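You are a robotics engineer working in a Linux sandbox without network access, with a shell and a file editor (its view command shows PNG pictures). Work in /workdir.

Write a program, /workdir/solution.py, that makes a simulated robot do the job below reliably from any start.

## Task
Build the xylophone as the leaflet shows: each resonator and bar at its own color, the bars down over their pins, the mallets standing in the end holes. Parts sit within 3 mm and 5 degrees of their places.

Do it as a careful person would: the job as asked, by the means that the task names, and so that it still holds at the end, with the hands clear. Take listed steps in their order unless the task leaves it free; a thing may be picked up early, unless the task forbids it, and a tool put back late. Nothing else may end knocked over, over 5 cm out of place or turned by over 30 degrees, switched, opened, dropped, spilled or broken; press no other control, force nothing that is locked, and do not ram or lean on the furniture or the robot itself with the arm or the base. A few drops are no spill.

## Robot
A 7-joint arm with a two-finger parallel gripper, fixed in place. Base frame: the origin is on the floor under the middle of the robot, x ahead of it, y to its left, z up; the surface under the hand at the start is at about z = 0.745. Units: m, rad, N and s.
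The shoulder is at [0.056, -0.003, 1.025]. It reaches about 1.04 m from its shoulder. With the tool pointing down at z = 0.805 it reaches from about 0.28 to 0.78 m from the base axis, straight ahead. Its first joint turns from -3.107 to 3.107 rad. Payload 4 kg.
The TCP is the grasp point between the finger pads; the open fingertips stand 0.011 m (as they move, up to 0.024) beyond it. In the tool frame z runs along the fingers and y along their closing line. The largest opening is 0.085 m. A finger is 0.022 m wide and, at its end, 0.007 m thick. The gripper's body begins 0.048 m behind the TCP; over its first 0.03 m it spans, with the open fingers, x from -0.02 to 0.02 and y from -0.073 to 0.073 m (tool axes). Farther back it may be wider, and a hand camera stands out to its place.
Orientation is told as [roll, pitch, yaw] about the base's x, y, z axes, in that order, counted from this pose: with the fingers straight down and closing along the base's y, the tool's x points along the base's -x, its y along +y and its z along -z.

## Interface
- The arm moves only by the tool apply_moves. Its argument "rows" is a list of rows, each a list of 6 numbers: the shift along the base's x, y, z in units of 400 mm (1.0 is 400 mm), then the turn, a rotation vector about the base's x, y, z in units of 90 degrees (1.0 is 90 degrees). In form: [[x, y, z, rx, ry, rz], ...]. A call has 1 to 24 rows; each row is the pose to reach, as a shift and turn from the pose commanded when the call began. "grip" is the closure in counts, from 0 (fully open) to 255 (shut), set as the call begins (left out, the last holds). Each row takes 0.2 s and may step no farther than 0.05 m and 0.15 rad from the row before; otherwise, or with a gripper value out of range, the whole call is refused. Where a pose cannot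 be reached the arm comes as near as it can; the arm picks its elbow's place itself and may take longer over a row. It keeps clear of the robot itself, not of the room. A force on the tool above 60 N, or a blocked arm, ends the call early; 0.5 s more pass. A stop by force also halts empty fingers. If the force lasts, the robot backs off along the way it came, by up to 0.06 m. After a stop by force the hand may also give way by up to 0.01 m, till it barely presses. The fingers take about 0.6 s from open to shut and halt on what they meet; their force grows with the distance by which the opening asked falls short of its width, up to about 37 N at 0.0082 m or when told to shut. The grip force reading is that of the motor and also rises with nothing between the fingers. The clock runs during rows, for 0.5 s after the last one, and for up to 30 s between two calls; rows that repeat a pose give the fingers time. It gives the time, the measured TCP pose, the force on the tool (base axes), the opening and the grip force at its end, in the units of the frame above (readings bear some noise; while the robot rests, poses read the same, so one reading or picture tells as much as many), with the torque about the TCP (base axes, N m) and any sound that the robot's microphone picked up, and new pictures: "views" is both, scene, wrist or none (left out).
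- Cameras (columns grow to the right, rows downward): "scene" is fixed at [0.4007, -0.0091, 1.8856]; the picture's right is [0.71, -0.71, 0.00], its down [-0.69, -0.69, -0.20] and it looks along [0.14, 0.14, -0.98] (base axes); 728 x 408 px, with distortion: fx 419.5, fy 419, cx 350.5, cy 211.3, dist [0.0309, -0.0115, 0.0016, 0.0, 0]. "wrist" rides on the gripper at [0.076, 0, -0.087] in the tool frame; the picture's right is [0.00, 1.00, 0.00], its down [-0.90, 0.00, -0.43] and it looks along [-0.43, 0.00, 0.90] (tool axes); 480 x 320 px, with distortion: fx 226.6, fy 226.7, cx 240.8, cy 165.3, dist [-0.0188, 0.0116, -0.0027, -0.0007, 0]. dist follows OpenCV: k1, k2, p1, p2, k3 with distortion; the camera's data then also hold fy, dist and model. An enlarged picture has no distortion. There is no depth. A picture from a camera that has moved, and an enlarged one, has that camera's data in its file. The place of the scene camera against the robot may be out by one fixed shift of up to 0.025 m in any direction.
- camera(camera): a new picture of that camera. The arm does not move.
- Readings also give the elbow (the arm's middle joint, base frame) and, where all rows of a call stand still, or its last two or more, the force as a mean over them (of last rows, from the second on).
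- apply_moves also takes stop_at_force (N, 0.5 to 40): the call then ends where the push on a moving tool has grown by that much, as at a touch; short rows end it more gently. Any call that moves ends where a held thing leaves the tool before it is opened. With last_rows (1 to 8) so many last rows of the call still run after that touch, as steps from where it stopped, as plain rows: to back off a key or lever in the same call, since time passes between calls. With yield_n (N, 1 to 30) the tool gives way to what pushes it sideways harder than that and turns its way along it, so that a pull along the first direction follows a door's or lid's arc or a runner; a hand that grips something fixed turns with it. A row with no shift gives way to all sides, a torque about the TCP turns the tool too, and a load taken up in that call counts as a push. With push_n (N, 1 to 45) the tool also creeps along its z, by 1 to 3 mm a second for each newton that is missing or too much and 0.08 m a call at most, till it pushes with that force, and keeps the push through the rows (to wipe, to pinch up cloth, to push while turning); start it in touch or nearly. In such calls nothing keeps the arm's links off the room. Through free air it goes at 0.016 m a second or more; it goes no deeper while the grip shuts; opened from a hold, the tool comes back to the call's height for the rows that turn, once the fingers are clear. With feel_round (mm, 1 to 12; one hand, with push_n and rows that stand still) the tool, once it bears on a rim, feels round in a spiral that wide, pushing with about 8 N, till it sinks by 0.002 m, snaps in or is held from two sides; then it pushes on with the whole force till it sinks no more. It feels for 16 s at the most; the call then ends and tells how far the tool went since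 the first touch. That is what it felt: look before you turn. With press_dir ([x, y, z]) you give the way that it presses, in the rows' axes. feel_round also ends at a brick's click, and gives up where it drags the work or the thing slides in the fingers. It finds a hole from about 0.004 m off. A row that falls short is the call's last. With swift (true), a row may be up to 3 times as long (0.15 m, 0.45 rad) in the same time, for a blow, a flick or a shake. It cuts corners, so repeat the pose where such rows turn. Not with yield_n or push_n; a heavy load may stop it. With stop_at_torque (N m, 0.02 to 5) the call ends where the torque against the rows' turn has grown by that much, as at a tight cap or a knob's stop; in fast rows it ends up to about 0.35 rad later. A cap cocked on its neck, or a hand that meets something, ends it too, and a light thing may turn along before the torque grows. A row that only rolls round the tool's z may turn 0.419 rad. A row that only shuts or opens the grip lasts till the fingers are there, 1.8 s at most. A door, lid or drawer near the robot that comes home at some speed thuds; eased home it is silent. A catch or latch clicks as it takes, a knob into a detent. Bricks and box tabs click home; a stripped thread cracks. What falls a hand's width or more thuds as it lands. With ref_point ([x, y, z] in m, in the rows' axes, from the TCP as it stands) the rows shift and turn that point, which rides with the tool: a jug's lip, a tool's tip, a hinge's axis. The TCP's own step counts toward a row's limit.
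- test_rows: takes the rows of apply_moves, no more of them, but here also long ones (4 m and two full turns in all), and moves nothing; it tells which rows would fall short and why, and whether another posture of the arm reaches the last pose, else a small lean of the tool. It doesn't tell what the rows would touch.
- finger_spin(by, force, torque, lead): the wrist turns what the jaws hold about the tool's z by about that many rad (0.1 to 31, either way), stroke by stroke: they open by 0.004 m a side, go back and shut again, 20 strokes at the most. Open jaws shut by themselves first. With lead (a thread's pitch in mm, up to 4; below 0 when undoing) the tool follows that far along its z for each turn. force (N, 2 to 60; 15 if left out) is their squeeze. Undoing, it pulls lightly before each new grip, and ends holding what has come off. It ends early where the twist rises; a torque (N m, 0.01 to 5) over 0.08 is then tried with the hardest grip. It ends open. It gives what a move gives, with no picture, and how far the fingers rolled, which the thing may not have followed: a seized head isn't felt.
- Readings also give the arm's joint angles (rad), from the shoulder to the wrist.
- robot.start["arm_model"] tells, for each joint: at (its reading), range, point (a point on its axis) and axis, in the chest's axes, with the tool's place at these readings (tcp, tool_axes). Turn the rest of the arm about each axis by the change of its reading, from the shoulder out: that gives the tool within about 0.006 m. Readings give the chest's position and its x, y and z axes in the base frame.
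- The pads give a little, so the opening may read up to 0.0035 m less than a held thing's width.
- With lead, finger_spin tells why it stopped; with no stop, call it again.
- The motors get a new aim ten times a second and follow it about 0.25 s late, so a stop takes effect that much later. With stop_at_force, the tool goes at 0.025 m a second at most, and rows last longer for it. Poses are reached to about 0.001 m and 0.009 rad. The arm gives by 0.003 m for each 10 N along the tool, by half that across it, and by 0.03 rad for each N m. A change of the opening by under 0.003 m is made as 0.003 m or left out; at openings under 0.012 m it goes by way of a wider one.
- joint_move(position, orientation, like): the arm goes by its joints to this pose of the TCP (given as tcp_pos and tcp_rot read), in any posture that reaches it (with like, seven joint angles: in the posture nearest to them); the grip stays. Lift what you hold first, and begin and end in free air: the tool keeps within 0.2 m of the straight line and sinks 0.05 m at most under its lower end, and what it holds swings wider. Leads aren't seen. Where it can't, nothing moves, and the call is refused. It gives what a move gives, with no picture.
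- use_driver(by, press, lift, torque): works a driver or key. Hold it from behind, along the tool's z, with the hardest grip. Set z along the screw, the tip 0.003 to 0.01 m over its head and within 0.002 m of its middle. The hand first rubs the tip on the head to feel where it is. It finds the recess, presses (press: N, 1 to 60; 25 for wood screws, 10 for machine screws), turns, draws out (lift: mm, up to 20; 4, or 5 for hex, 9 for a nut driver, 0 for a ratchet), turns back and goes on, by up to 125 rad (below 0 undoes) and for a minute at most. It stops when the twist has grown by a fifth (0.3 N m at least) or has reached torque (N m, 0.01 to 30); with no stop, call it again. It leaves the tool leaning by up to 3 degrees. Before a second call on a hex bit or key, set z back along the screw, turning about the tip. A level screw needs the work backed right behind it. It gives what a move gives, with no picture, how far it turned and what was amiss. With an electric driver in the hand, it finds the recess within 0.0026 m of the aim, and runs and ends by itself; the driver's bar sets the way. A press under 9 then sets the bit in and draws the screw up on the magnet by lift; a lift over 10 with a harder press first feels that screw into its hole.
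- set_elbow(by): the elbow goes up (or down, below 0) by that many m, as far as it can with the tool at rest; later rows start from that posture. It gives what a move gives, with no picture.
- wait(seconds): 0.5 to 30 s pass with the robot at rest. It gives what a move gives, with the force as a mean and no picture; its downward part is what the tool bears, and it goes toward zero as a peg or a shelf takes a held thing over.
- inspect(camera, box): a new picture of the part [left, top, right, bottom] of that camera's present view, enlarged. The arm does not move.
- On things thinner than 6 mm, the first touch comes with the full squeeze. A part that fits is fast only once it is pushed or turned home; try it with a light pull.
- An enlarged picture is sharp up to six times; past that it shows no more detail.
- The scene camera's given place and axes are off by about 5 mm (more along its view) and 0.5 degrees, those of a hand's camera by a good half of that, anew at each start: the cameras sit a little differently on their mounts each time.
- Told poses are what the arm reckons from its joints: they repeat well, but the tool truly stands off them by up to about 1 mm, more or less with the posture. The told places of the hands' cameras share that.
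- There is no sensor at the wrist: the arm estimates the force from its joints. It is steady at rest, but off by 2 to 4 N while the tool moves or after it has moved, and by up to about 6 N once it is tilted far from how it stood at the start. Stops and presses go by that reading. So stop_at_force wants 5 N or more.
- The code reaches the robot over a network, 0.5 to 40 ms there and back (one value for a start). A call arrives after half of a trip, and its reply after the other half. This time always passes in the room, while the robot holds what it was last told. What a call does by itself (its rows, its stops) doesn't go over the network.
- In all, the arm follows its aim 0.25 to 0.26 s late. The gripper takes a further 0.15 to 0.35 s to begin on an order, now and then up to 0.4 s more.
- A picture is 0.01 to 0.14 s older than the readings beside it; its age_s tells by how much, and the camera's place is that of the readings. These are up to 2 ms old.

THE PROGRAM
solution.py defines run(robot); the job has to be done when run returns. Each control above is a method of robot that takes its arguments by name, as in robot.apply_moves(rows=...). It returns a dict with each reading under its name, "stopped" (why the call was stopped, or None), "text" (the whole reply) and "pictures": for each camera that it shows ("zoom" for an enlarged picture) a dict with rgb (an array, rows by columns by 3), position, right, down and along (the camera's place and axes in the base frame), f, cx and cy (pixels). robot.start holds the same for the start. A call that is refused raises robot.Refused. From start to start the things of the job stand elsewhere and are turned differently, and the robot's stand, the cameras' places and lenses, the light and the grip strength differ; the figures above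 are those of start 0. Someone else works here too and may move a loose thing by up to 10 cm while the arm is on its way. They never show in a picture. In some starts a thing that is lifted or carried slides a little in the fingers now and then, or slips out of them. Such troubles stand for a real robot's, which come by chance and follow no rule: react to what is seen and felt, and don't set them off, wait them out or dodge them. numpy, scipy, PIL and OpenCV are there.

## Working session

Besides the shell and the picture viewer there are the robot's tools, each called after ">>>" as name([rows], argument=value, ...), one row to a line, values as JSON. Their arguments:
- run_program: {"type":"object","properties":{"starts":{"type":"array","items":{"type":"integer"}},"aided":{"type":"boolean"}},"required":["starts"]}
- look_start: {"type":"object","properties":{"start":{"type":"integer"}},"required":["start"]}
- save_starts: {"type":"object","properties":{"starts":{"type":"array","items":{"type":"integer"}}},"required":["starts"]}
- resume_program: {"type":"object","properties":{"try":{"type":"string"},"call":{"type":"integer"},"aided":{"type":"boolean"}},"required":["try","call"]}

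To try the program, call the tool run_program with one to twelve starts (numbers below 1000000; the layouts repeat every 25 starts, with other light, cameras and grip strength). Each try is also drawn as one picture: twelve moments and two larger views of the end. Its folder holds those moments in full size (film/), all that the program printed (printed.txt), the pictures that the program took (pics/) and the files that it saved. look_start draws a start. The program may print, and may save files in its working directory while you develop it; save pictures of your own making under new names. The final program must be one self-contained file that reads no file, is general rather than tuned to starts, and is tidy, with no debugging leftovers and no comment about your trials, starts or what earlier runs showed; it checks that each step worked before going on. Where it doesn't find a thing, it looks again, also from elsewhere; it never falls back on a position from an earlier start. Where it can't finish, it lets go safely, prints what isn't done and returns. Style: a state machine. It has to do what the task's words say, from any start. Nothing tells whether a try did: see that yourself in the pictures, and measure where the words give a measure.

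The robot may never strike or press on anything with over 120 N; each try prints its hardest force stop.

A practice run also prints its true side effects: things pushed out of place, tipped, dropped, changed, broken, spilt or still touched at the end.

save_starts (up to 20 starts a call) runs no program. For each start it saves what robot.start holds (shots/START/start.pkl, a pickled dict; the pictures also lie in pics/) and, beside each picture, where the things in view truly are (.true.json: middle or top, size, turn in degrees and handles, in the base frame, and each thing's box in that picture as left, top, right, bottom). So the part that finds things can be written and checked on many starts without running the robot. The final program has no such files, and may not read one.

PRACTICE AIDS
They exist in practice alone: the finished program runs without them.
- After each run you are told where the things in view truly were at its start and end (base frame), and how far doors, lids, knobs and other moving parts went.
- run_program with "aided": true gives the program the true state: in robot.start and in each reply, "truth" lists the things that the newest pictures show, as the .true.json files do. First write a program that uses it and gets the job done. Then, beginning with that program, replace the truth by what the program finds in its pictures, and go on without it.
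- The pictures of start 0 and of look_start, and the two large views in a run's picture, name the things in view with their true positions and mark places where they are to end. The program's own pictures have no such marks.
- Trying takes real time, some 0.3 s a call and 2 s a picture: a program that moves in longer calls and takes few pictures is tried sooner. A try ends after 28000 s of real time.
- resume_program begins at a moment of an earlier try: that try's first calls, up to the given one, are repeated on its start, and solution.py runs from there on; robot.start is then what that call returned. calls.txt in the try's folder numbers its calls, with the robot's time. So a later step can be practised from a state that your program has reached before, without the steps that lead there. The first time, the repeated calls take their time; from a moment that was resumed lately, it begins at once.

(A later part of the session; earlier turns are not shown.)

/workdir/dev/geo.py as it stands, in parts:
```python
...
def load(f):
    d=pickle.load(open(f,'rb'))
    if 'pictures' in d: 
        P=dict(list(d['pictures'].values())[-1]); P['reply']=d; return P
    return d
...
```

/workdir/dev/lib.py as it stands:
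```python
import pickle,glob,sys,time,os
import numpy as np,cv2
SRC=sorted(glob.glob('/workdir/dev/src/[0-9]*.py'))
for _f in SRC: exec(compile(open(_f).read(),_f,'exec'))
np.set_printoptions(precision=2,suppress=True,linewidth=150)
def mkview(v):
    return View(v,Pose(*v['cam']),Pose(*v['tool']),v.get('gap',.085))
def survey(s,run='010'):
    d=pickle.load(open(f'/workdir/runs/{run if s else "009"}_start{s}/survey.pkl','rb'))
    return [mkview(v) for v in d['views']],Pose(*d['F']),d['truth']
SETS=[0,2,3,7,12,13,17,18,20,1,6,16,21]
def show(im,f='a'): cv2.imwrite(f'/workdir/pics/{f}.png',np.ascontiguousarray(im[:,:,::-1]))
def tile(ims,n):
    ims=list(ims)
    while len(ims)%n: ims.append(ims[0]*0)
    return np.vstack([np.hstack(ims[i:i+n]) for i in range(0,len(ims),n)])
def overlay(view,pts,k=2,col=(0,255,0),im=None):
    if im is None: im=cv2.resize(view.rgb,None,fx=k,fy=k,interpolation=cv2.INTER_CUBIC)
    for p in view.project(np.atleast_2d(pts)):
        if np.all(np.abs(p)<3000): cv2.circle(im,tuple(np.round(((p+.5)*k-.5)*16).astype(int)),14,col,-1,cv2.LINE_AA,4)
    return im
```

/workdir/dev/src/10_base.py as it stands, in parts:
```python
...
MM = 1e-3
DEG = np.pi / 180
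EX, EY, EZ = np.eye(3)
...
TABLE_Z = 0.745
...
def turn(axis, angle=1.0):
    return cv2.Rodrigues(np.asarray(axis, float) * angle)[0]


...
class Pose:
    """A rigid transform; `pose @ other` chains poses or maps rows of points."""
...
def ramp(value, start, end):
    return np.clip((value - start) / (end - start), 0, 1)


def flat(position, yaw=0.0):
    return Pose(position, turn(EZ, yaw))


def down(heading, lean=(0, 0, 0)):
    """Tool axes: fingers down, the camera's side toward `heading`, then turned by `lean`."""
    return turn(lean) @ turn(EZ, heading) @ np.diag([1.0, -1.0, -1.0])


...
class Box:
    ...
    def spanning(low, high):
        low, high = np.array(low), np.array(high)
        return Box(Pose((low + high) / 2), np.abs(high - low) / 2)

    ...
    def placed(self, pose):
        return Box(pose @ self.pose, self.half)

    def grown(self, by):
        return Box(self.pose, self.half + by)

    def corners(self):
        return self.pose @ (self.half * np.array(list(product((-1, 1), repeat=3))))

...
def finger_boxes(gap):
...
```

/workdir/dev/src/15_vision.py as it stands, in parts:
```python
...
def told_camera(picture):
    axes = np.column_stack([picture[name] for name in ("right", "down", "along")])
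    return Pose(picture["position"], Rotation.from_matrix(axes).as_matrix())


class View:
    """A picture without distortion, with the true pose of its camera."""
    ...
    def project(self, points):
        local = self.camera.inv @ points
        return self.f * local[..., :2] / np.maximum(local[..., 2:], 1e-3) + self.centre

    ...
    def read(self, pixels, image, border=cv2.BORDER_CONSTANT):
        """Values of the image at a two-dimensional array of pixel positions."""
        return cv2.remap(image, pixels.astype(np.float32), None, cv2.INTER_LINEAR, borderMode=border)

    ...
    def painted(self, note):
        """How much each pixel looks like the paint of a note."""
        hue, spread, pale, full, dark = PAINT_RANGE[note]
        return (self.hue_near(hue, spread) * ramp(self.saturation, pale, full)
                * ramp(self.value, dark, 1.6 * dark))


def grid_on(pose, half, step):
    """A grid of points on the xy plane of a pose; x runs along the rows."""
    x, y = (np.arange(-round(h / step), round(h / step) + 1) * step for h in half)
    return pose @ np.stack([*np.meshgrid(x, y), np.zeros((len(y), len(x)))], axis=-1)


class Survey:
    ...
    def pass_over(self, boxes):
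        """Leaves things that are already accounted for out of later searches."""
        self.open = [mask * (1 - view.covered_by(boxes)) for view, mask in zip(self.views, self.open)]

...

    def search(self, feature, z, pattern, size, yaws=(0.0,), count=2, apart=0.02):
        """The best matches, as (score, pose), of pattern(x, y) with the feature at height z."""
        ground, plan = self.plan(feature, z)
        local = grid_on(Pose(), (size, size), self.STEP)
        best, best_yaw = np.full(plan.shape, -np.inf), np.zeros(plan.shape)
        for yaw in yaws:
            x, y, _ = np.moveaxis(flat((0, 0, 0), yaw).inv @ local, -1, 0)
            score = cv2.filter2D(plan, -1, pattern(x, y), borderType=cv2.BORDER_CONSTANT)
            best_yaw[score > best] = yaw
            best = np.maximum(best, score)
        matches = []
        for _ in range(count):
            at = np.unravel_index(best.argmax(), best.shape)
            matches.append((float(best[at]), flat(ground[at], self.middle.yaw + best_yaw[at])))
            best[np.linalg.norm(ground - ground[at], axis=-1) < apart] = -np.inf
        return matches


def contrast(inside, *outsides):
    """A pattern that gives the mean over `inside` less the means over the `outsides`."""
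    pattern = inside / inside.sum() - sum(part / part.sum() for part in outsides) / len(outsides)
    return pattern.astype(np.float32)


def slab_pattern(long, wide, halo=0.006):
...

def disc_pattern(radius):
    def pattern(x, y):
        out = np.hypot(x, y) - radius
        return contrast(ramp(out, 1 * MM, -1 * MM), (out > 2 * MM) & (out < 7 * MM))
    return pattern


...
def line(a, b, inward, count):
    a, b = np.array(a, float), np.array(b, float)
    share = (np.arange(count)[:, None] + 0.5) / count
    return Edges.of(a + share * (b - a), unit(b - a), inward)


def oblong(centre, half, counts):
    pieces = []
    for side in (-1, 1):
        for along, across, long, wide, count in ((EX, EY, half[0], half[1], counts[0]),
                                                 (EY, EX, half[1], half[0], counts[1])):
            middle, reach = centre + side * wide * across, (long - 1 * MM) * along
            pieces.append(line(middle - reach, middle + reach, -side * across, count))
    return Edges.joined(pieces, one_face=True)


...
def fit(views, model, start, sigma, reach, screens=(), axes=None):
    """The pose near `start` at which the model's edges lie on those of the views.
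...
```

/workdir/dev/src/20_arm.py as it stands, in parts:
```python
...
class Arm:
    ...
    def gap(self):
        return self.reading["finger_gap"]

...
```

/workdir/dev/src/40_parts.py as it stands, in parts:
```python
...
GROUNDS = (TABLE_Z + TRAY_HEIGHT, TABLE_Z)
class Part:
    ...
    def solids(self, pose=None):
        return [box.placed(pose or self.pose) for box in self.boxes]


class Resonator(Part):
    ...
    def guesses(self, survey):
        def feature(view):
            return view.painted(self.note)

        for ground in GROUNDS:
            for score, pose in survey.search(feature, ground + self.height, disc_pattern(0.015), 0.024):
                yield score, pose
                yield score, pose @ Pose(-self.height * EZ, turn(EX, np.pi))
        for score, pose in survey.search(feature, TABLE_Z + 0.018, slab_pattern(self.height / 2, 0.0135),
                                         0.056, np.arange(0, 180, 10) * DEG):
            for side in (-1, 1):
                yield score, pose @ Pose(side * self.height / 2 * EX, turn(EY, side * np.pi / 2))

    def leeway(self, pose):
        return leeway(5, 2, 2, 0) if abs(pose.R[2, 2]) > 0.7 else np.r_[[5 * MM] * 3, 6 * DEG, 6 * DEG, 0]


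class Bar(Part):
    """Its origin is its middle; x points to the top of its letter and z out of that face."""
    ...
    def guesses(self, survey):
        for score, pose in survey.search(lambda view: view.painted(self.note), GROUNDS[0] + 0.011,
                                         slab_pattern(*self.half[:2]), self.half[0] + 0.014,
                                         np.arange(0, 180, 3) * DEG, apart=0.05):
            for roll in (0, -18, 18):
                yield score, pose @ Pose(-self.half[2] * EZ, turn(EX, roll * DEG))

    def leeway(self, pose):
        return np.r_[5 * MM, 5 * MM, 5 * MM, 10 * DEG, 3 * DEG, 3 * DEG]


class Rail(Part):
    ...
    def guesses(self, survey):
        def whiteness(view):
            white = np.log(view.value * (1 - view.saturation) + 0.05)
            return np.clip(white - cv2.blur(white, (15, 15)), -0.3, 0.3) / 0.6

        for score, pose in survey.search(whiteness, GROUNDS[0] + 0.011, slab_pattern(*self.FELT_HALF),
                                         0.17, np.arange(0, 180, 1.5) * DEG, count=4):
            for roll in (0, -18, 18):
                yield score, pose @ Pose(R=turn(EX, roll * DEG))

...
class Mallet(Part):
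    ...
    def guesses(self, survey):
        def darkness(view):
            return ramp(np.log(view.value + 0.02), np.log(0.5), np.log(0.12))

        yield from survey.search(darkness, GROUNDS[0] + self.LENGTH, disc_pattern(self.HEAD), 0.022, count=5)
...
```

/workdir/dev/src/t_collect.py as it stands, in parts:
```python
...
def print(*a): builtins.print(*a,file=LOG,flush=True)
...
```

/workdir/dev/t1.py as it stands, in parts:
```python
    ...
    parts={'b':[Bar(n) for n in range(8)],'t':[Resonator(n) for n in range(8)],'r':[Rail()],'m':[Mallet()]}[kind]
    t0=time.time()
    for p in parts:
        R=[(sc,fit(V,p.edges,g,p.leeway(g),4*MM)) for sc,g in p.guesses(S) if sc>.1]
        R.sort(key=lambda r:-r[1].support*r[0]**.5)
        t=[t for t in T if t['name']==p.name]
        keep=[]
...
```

View /workdir/pics/a.png

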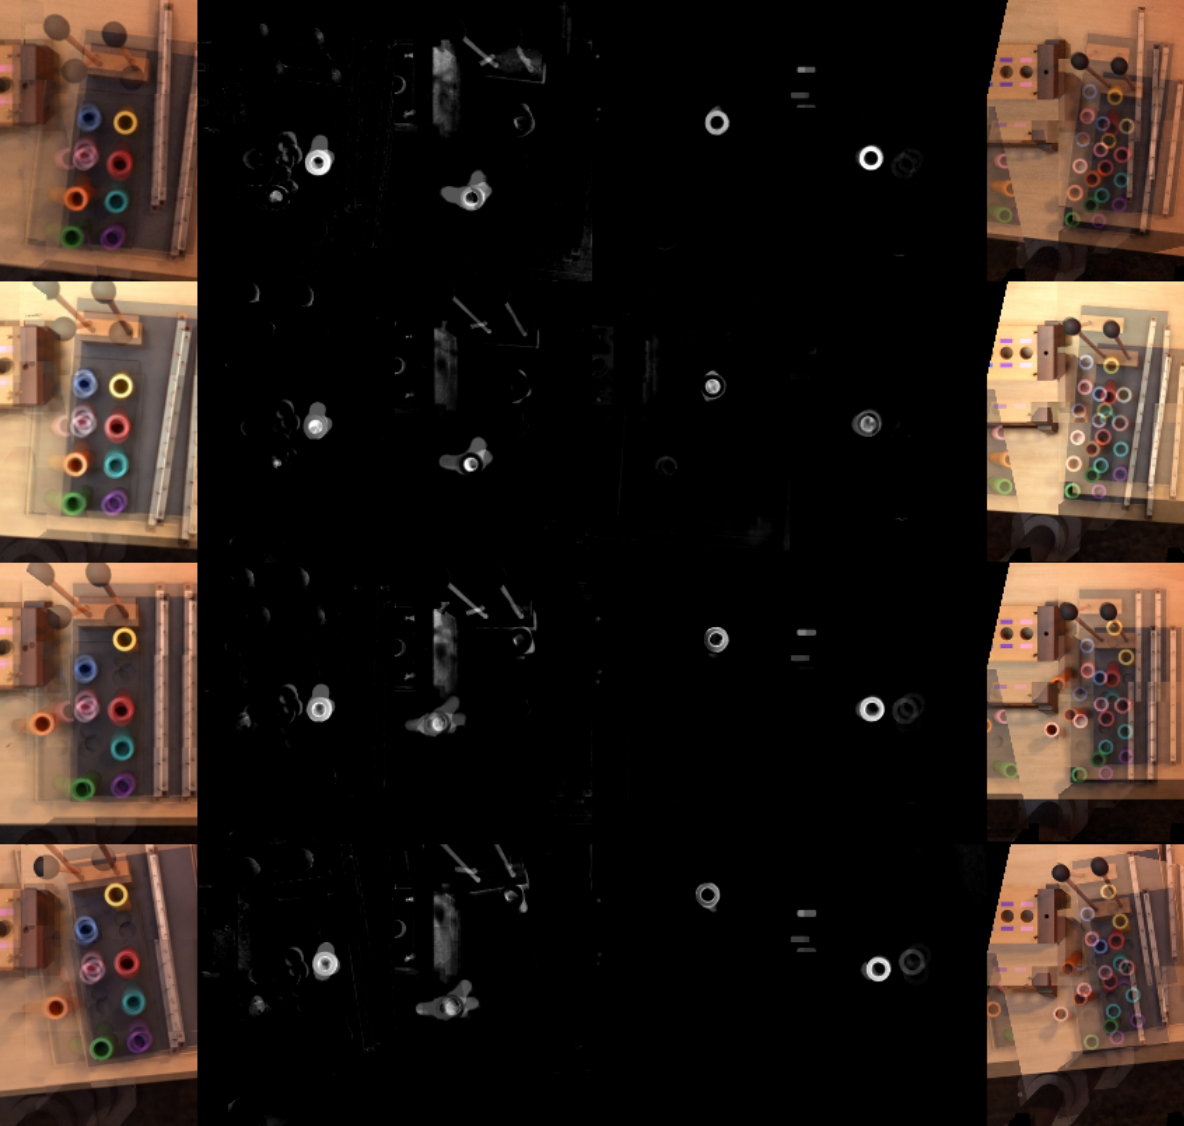

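```bash
cd /workdir/dev; python3 - <<'E'
s=open('src/40_parts.py').read()
s=s.replace('''            return ramp(np.log(view.value + 0.02), np.log(0.5), np.log(0.12))
''','''            dark = -np.log(view.value + 0.02)
            return np.clip(dark - cv2.blur(dark, (61, 61)), -0.5, 1.0)
''').replace("disc_pattern(0.015), 0.024):","disc_pattern(0.015), 0.024, count=3):")
open('src/40_parts.py','w').write(s)
s=open('t1.py').read()
s=s.replace("    t0=time.time()\n","""    t0=time.time()
    if kind=='t':
        for n in range(8):
            p=Bar(n); sc,g=next(p.guesses(S)); S.pass_over([b.grown(.003) for b in p.solids(fit(V,p.edges,g,p.leeway(g),4*MM).pose)])
""")
open('t1.py','w').write(s)
E
python3 t1.py m; python3 t1.py t
```

```text
0 0.96 0.64 z932 t1 | 0.71 0.39 z932 t1 | 0.54 0.16 z933 t0
time 0.2598001956939697
2 0.80 0.70 z931 t2 | 0.79 0.58 z932 t1 | 0.55 0.13 z935 t1
3 0.83 0.71 z933 t2 | 0.92 0.58 z932 t1 | 0.57 0.10 z934 t1
7 0.84 0.50 z933 t1 | 0.78 0.47 z934 t0 | 0.63 0.17 z934 t1
12 1.09 0.65 z932 t2 | 0.95 0.52 z936 t1 | 0.59 0.15 z934 t0
13 0.77 0.12 z935 t0 | 0.55 0.09 z934 t0 | 0.58 0.07 z935 t1
17 1.05 0.75 z935 t1 | 0.98 0.61 z931 t1 | 0.58 0.11 z935 t0
18 0.74 0.70 z931 t1 | 0.79 0.60 z933 t1 | 0.55 0.15 z935 t1
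20 0.92 0.74 z934 t2 | 0.83 0.60 z932 t1 | 0.59 0.17 z934 t0
0 orange 0.38 0.34 42 [272.4 791.9 -27.7] tilt 90/0 | 0.38 0.31
time 13.846951246261597
2 orange 0.48 0.35 36 [274.9 789.7 -28.3] tilt 89/0 | 0.48 0.33
2 yellow 0.32 0.51 90 [215.6 445.3  -0.8] tilt 179/0 | 0.31 0.52
2 pink r 0.33 0.55 233 [-0.1  1.9 -9. ] tilt 1/0 | 0.27 0.36
3 yellow 0.42 0.28 26 [154.4 870.  -23.9] tilt 90/0 | 0.42 0.27
7 orange 0.30 0.51 182 [ 1.5  4.4 10. ] tilt 1/0 | 0.21 0.42
7 yellow 0.31 0.51 94 [164.5 455.1  -0.3] tilt 179/0 | 0.31 0.41
12 orange 0.64 0.57 188 [1.9 0.8 3.4] tilt 89/86 | 0.64 0.37
13 orange 0.28 0.30 45 [296.7 777.6 -27.3] tilt 90/0 | 0.27 0.29
17 orange 0.28 0.45 74 [377.9 252.8  -0.6] tilt 1/0 | 0.28 0.34
18 orange 0.24 0.41 211 [ 1.7 -7.4 -0. ] tilt 1/0 | 0.32 0.32
18 green  0.79 0.58 179 [1.5 1.2 4.1] tilt 89/85 | 0.79 0.44
20 pink r 0.55 0.76 204 [ 0.1  0.1 -0.9] tilt 179/180 | 0.45 0.45
```

```bash
cd /workdir/dev; python3 - <<'E'
s=open('src/15_vision.py').read()
a=s.index('    def search(self'); b=s.index('        matches = []')
s=s[:a]+'''    def search(self, clues, z, size, yaws=(0.0,), count=2, apart=0.02):
        """The best matches at height z, as (score, pose); a clue is a feature and its pattern(x, y)."""
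        grounds, plans = zip(*(self.plan(feature, z) for feature, _ in clues))
        ground, local = grounds[0], grid_on(Pose(), (size, size), self.STEP)
        best, best_yaw = np.full(plans[0].shape, -np.inf), np.zeros(plans[0].shape)
        for yaw in yaws:
            x, y, _ = np.moveaxis(flat((0, 0, 0), yaw).inv @ local, -1, 0)
            score = sum(cv2.filter2D(plan, -1, np.float32(pattern(x, y)), borderType=cv2.BORDER_CONSTANT)
                        for plan, (_, pattern) in zip(plans, clues))
            best_yaw[score > best] = yaw
            best = np.maximum(best, score)
'''+s[b:]
s=s.replace('''    pattern = inside / inside.sum() - sum(part / part.sum() for part in outsides) / len(outsides)
    return pattern.astype(np.float32)
''','''    return inside / inside.sum() - sum(part / part.sum() for part in outsides) / max(len(outsides), 1)
''')
s=s.replace('''def disc_pattern(radius):
    def pattern(x, y):
        out = np.hypot(x, y) - radius
        return contrast(ramp(out, 1 * MM, -1 * MM), (out > 2 * MM) & (out < 7 * MM))
    return pattern
''','''def ring_pattern(*rings):
    """The first ring against the others; each is given by its two radii."""
    def pattern(x, y):
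        radius = np.hypot(x, y)
        return contrast(*(ramp(radius, inner - MM, inner + MM) * ramp(radius, outer + MM, outer - MM)
                          for inner, outer in rings))
    return pattern
''')
s=s.replace('''def grid_on(''','''def stands_out(image, size, limit):
    """How much brighter each pixel is than its neighbourhood, from -0.5 to 0.5."""
    light = np.log(image + 0.03)
    return np.clip((light - cv2.blur(light, (size, size))) / limit, -1, 1) / 2


def grid_on(''',1)
open('src/15_vision.py','w').write(s)
s=open('src/40_parts.py').read()
a=s.index('        def feature(view):'); b=s.index('            for side in (-1, 1):\n                yield score, pose @ Pose(side')
s=s[:a]+'''        def paint(view):
            return view.painted(self.note)

        def light(view):
            return stands_out(view.value, 21, 0.5)

        mouth = [(paint, ring_pattern((-1, self.COLLAR))),
                 (light, ring_pattern((self.BORE + MM, self.COLLAR - MM), (-1, self.BORE - MM)))]
        foot = [(paint, ring_pattern((-1, self.BODY), (self.COLLAR + 2 * MM, self.COLLAR + 7 * MM)))]
        for ground in GROUNDS:
            for score, pose in survey.search(mouth, ground + self.height, 0.018):
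                yield score * 0.7, pose
            for score, pose in survey.search(foot, ground + self.height, 0.024):
                yield score, pose @ Pose(-self.height * EZ, turn(EX, np.pi))
        for score, pose in survey.search([(paint, slab_pattern(self.height / 2, 0.0135))],
                                         TABLE_Z + 0.018, 0.056, np.arange(0, 180, 10) * DEG):
'''+s[b:]
s=s.replace('''survey.search(lambda view: view.painted(self.note), GROUNDS[0] + 0.011,
                                         slab_pattern(*self.half[:2]), self.half[0] + 0.014,
''','''survey.search([(lambda view: view.painted(self.note), slab_pattern(*self.half[:2]))],
                                         GROUNDS[0] + 0.011, self.half[0] + 0.014,
''')
s=s.replace('''            white = np.log(view.value * (1 - view.saturation) + 0.05)
            return np.clip(white - cv2.blur(white, (15, 15)), -0.3, 0.3) / 0.6
''','''            return stands_out(view.value * (1 - view.saturation), 15, 0.3)
''').replace("survey.search(whiteness, GROUNDS[0] + 0.011, slab_pattern(*self.FELT_HALF),","survey.search([(whiteness, slab_pattern(*self.FELT_HALF))], GROUNDS[0] + 0.011,")
s=s.replace('''            dark = -np.log(view.value + 0.02)
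            return np.clip(dark - cv2.blur(dark, (61, 61)), -0.5, 1.0)

        yield from survey.search(darkness, GROUNDS[0] + self.LENGTH, disc_pattern(self.HEAD), 0.022, count=5)
''','''            return -stands_out(view.value, 61, 0.6)

        head = ring_pattern((-1, self.HEAD), (self.HEAD + 2 * MM, self.HEAD + 7 * MM))
        yield from survey.search([(darkness, head)], GROUNDS[0] + self.LENGTH, 0.022, count=5)
''')
open('src/40_parts.py','w').write(s)
E
python3 t1.py m; python3 t1.py t 0 2 3 7 12 13 17 18 20 6 16 21
```

```text
0 0.66 0.64 z932 t1 | 0.46 0.39 z932 t1 | 0.41 0.16 z933 t0
time 0.17931818962097168
2 0.58 0.70 z931 t2 | 0.56 0.58 z932 t1 | 0.37 0.13 z935 t1
3 0.58 0.71 z933 t2 | 0.63 0.58 z932 t1 | 0.38 0.16 z933 t1
7 0.58 0.51 z933 t1 | 0.52 0.47 z934 t0 | 0.43 0.10 z934 t0
12 0.70 0.65 z932 t2 | 0.62 0.52 z936 t1 | 0.41 0.23 z934 t1
13 0.40 0.31 z934 t0 | 0.50 0.17 z934 t0 | 0.38 0.12 z934 t1
17 0.69 0.75 z935 t1 | 0.67 0.61 z934 t1 | 0.41 0.28 z933 t1
18 0.47 0.70 z931 t1 | 0.56 0.60 z933 t1 | 0.40 0.15 z935 t1
20 0.60 0.74 z934 t2 | 0.55 0.60 z932 t1 | 0.38 0.19 z934 t0
0 orange 0.89 0.71 195 [-0.7  0.2 -0.1] tilt 0/0 | 0.65 0.77
0 yellow 0.92 0.77 194 [-0.4 -0.   1.5] tilt 1/0 | 0.57 0.79
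0 purple 1.04 0.67 137 [-0.9 -0.   0.5] tilt 1/0 | 0.56 0.75
time 10.797027587890625
2 yellow 0.78 0.73 190 [0.8 0.  0.1] tilt 1/0 | 0.56 0.80
2 purple 1.20 0.68 129 [ 0.1 -0.3 -0.8] tilt 1/0 | 0.60 0.78
2 pink r 0.68 0.79 224 [ 0.1  0.1 -0.9] tilt 1/0 | 0.57 0.73
7 purple 0.98 0.80 169 [ 0.3  0.2 -0.4] tilt 1/0 | 0.58 0.86
12 orange 0.65 0.71 174 [   4.9 -186.5   22.5] tilt 1/86 | 0.53 0.76
12 yellow 0.81 0.73 172 [ 0.3  0.3 -0.8] tilt 0/0 | 0.58 0.82
12 pink r 0.86 0.71 196 [0.2 0.2 1.4] tilt 1/0 | 0.58 0.79
13 orange 0.75 0.78 200 [-0.3  0.1  0.5] tilt 1/0 | 0.62 0.78
17 yellow 0.79 0.86 124 [-0.6 -0.5  0.2] tilt 1/0 | 0.58 0.88
17 purple 1.16 0.75 136 [-1.5 -0.3  0.6] tilt 1/0 | 0.62 0.89
17 pink r 0.92 0.81 200 [-1.4 -0.4  1.1] tilt 1/0 | 0.59 0.84
18 orange 0.90 0.63 221 [ 1.1 -1.8 -0.5] tilt 1/0 | 0.68 0.71
18 green  0.58 0.77 192 [ 213.3 -131.1   28. ] tilt 0/85 | 0.58 0.73
20 yellow 0.88 0.75 186 [-0.2 -0.6  0.8] tilt 0/0 | 0.51 0.84
20 purple 1.07 0.69 124 [-0.1 -0.6  0.6] tilt 1/0 | 0.60 0.80
20 pink r 0.73 0.77 204 [ 0.1  0.1 -0.9] tilt 179/180 | 0.56 0.74
6 red re 1.09 0.55 200 [-1.4 -0.5  1. ] tilt 1/0 | 0.44 0.49
6 yellow 0.78 0.55 194 [-1.2 -0.8  0.5] tilt 1/0 | 0.55 0.62
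6 green  0.53 0.70 136 [  61.3 -131.4   25. ] tilt 1/85 | 0.56 0.60
6 blue r 0.98 0.57 200 [-1.4 -0.6  1.1] tilt 2/0 | 0.56 0.57
6 purple 0.87 0.57 122 [ 0.4 -1.2  0.2] tilt 1/0 | 0.58 0.55
6 pink r 0.80 0.54 194 [-1.2 -1.5  0.9] tilt 0/0 | 0.58 0.56
16 yellow 0.78 0.59 196 [ 2.2 -0.   0.6] tilt 1/0 | 0.75 0.49
16 teal r 1.08 0.47 141 [ 3.7 -0.5  0.8] tilt 1/0 | 0.53 0.61
16 purple 1.03 0.45 152 [ 2.2 -0.4 -1. ] tilt 0/0 | 0.55 0.45
21 red re 1.07 0.67 202 [-3.  -1.7  0.4] tilt 1/0 | 0.96 0.44
21 orange 0.87 0.75 286 [-3.  -2.   0.1] tilt 0/0 | 0.67 0.54
21 yellow 0.56 0.51 156 [ -4.1  56.4 -10.2] tilt 1/0 | 0.52 0.52
21 green  0.96 0.55 170 [-2.7 -1.3 -0. ] tilt 0/0 | 0.77 0.48
21 teal r 0.99 0.67 182 [-3.3 -1.6  1.2] tilt 1/0 | 0.90 0.47
21 blue r 0.87 0.54 142 [-3.2  1.4  2.4] tilt 1/0 | 0.55 0.61
21 purple 0.78 0.57 155 [-2.7 -1.6 -0.4] tilt 0/0 | 0.55 0.59
21 pink r 0.82 0.62 212 [-3.1 -1.3  1. ] tilt 0/0 | 0.52 0.59
```

```bash
cd /workdir/dev; cat > t3.py <<'E'
from lib import *
import geo
def draw(im,view,boxes,k=1):
    for b in boxes:
        c=view.project(b.corners())*k
        for i in range(8):
            for j in (1,2,4):
                if not i&j: cv2.line(im,tuple(c[i].round().astype(int)),tuple(c[i|j].round().astype(int)),(0,255,0),1)
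    return im
def toolof(r): return Pose(r['tcp_pos'],Rotation.from_euler('xyz',r['tcp_rot']).as_matrix()@down(np.pi))
ims=[]
for g in (0,100,160,210):
    P=geo.load(f'/workdir/runs/007_start5/g{g}.pkl'); r=P['reply']
    v=View(P,told_camera(P)); T=toolof(r)
    im=np.clip((P['rgb']/255.)**.55*255,0,255).astype(np.uint8); print(im.shape,P['f'],r['finger_gap'])
    ims.append(cv2.resize(draw(im,v,[b.placed(T) for b in finger_boxes(r['finger_gap'])[4:]]),(480,320)))
body=[Box.spanning((-.038,-.043,-.15),(.038,.043,-.075)),Box.spanning((-.046,-.046,-.36),(.046,.046,-.15)),Box.spanning((.03,-.046,-.125),(.102,.046,-.072)),Box.spanning((.03,-.046,-.205),(.10,.046,-.165))]
for h in range(3):
    P=geo.load(f'/workdir/runs/007_start5/hand{h}.pkl'); r=P['reply']
    v=View(P,told_camera(P)); T=toolof(r)
    im=np.clip((P['rgb']/255.)**.6*255,0,255).astype(np.uint8); print(im.shape,P['f'],r['finger_gap'])
    ims.append(cv2.resize(draw(im,v,[b.placed(T) for b in finger_boxes(r['finger_gap'])+body]),(720,404)))
show(np.vstack([cv2.resize(np.hstack(ims[:3]),(1440,320)),np.hstack(ims[4:6]),np.hstack([ims[6],cv2.resize(ims[3],(720,404))])]))
E
python3 t3.py
```

```text
Traceback (most recent call last):
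  File "/workdir/dev/t3.py", line 14, in <module>
    v=View(P,told_camera(P)); T=toolof(r)
                                ~~~~~~^^^
  File "/workdir/dev/t3.py", line 10, in toolof
    def toolof(r): return Pose(r['tcp_pos'],Rotation.from_euler('xyz',r['tcp_rot']).as_matrix()@down(np.pi))
                               ~^^^^^^^^^^^
KeyError: 'tcp_pos'
```

View /workdir/pics/a.png

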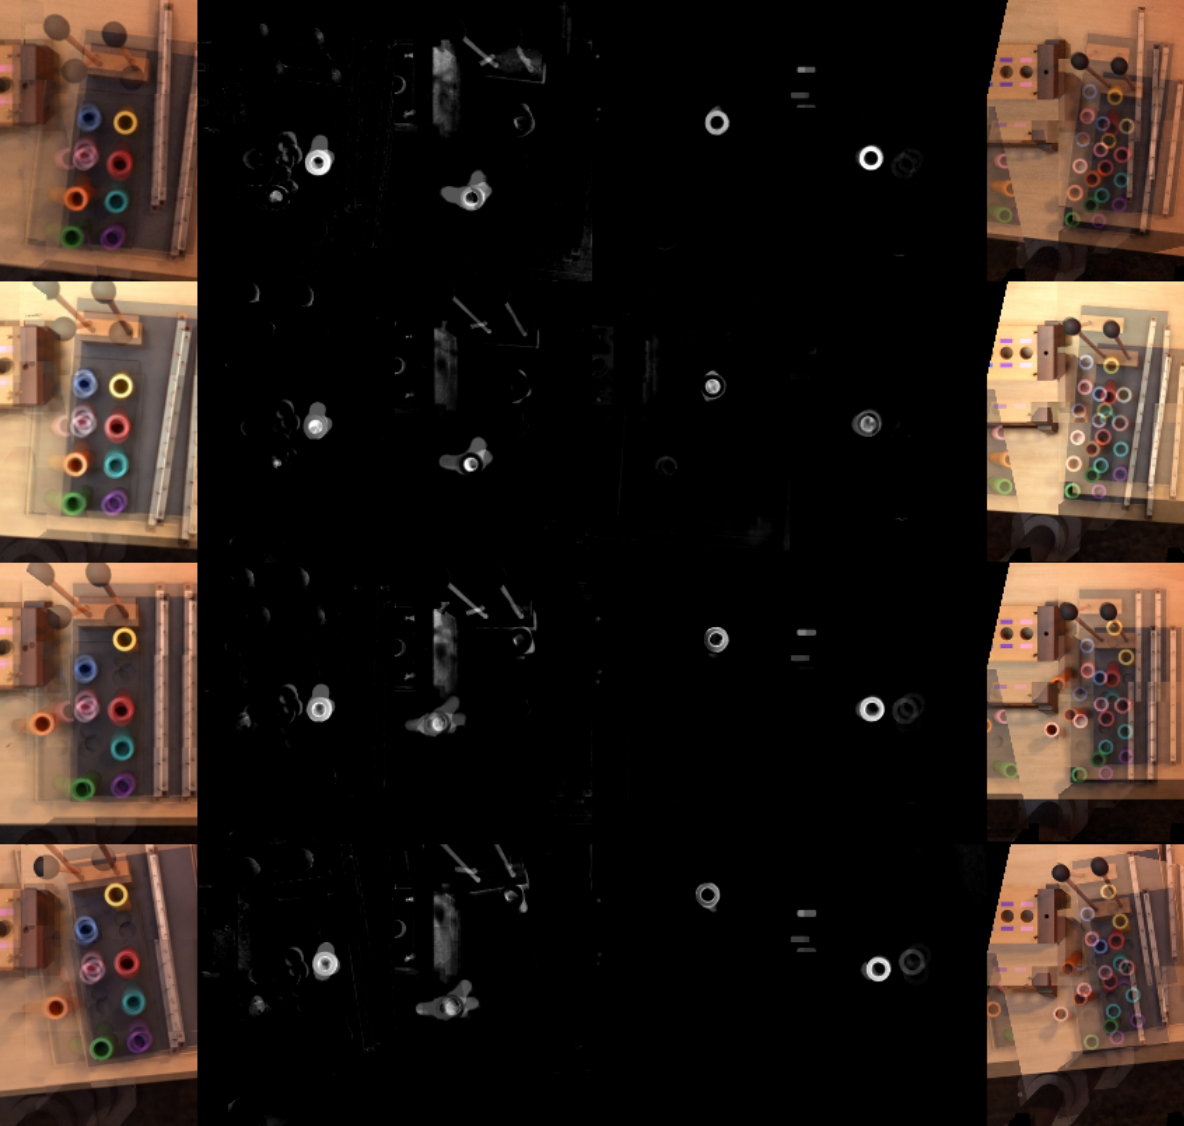

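```bash
cd /workdir/dev; grep -n "hand" ../runs/007_start5/solution.py | head; python3 - <<'E'
import pickle
d=pickle.load(open('/workdir/runs/007_start5/hand0.pkl','rb')); print(d.keys())
E
tail -15 ../runs/007_start5/solution.py
```

```text
88:        a.shot(f'hand{k}','scene',box=[u-160,v-90,u+160,v+90])
dict_keys(['stopped', 'text', '2.27 times; it has an f, cx and cy of its own', 'pictures'])
        for i in range(4): 
            d=mv(tgt,Y); print('fine',np.round((np.array(d['tcp_pos'])-tgt)*1e3,1),np.round(Rot.from_matrix(a.rot(d)@Y.T).as_rotvec()*1e3,1))
    for g in (0,100,130,160,180,210,230,255):
        d=mv([.42,0,.79],Y,grip=g); a.hold()
        gap=a.last['finger_gap']
        d=mv([.42,0,.745],Y,step=.003,stop_at_force=5); print(g,gap,d['finger_gap'],d['tcp_pos'],d['contact_force'],d['stopped'],d['time_s'])
        if g==0: print(d)
        mv([.42,0,.79],Y)
        a.shot(f'g{g}',box=[120,160,360,320])
    P=robot.camera(camera='scene')['pictures']['scene']
    for k,yaw in enumerate([np.pi/2,np.pi,-np.pi/2]):
        mv([.42,0,.85],Rz(yaw)@R0,grip=[0,150,150][k])
        p=np.array(a.last['tcp_pos']); 
        q=(p+[0,0,.14]-P['position']); u=P['cx']+P['f']*(q@P['right'])/(q@P['along']); v=P['cy']+P['f']*(q@P['down'])/(q@P['along'])
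        a.shot(f'hand{k}','scene',box=[u-160,v-90,u+160,v+90])
```

```bash
cd /workdir/dev; sed -i "s/    v=View(P,told_camera(P)); T=toolof(r)\n    im=np.clip((P\['rgb'\]\/255.)\*\*.6/X/" t3.py; python3 - <<'E'
s=open('t3.py').read()
s=s.replace("""P=geo.load(f'/workdir/runs/007_start5/hand{h}.pkl'); r=P['reply']""","""P=geo.load(f'/workdir/runs/007_start5/hand{h}.pkl'); r=dict(tcp_pos=[.42,0,.85],tcp_rot=[0,0,[np.pi/2,np.pi,-np.pi/2][h]],finger_gap=[.085,.035,.035][h])""")
s=s.replace("""P=geo.load(f'/workdir/runs/007_start5/g{g}.pkl'); r=P['reply']
    v=View(P,told_camera(P)); T=toolof(r)""","""P=geo.load(f'/workdir/runs/007_start5/g{g}.pkl'); r=dict(finger_gap=.0852-.000334*g)
    v=View(P,told_camera(P)); T=v.camera@Pose([.076,0,-.087],Rotation.from_matrix(np.array([[0,1,0],[-.902,0,-.431],[-.431,0,.902]]).T).as_matrix()).inv""").replace("; print(im.shape,P['f'],r['finger_gap'])","")
open('t3.py','w').write(s)
E
python3 t3.py && echo ok
```

```text
ok
```

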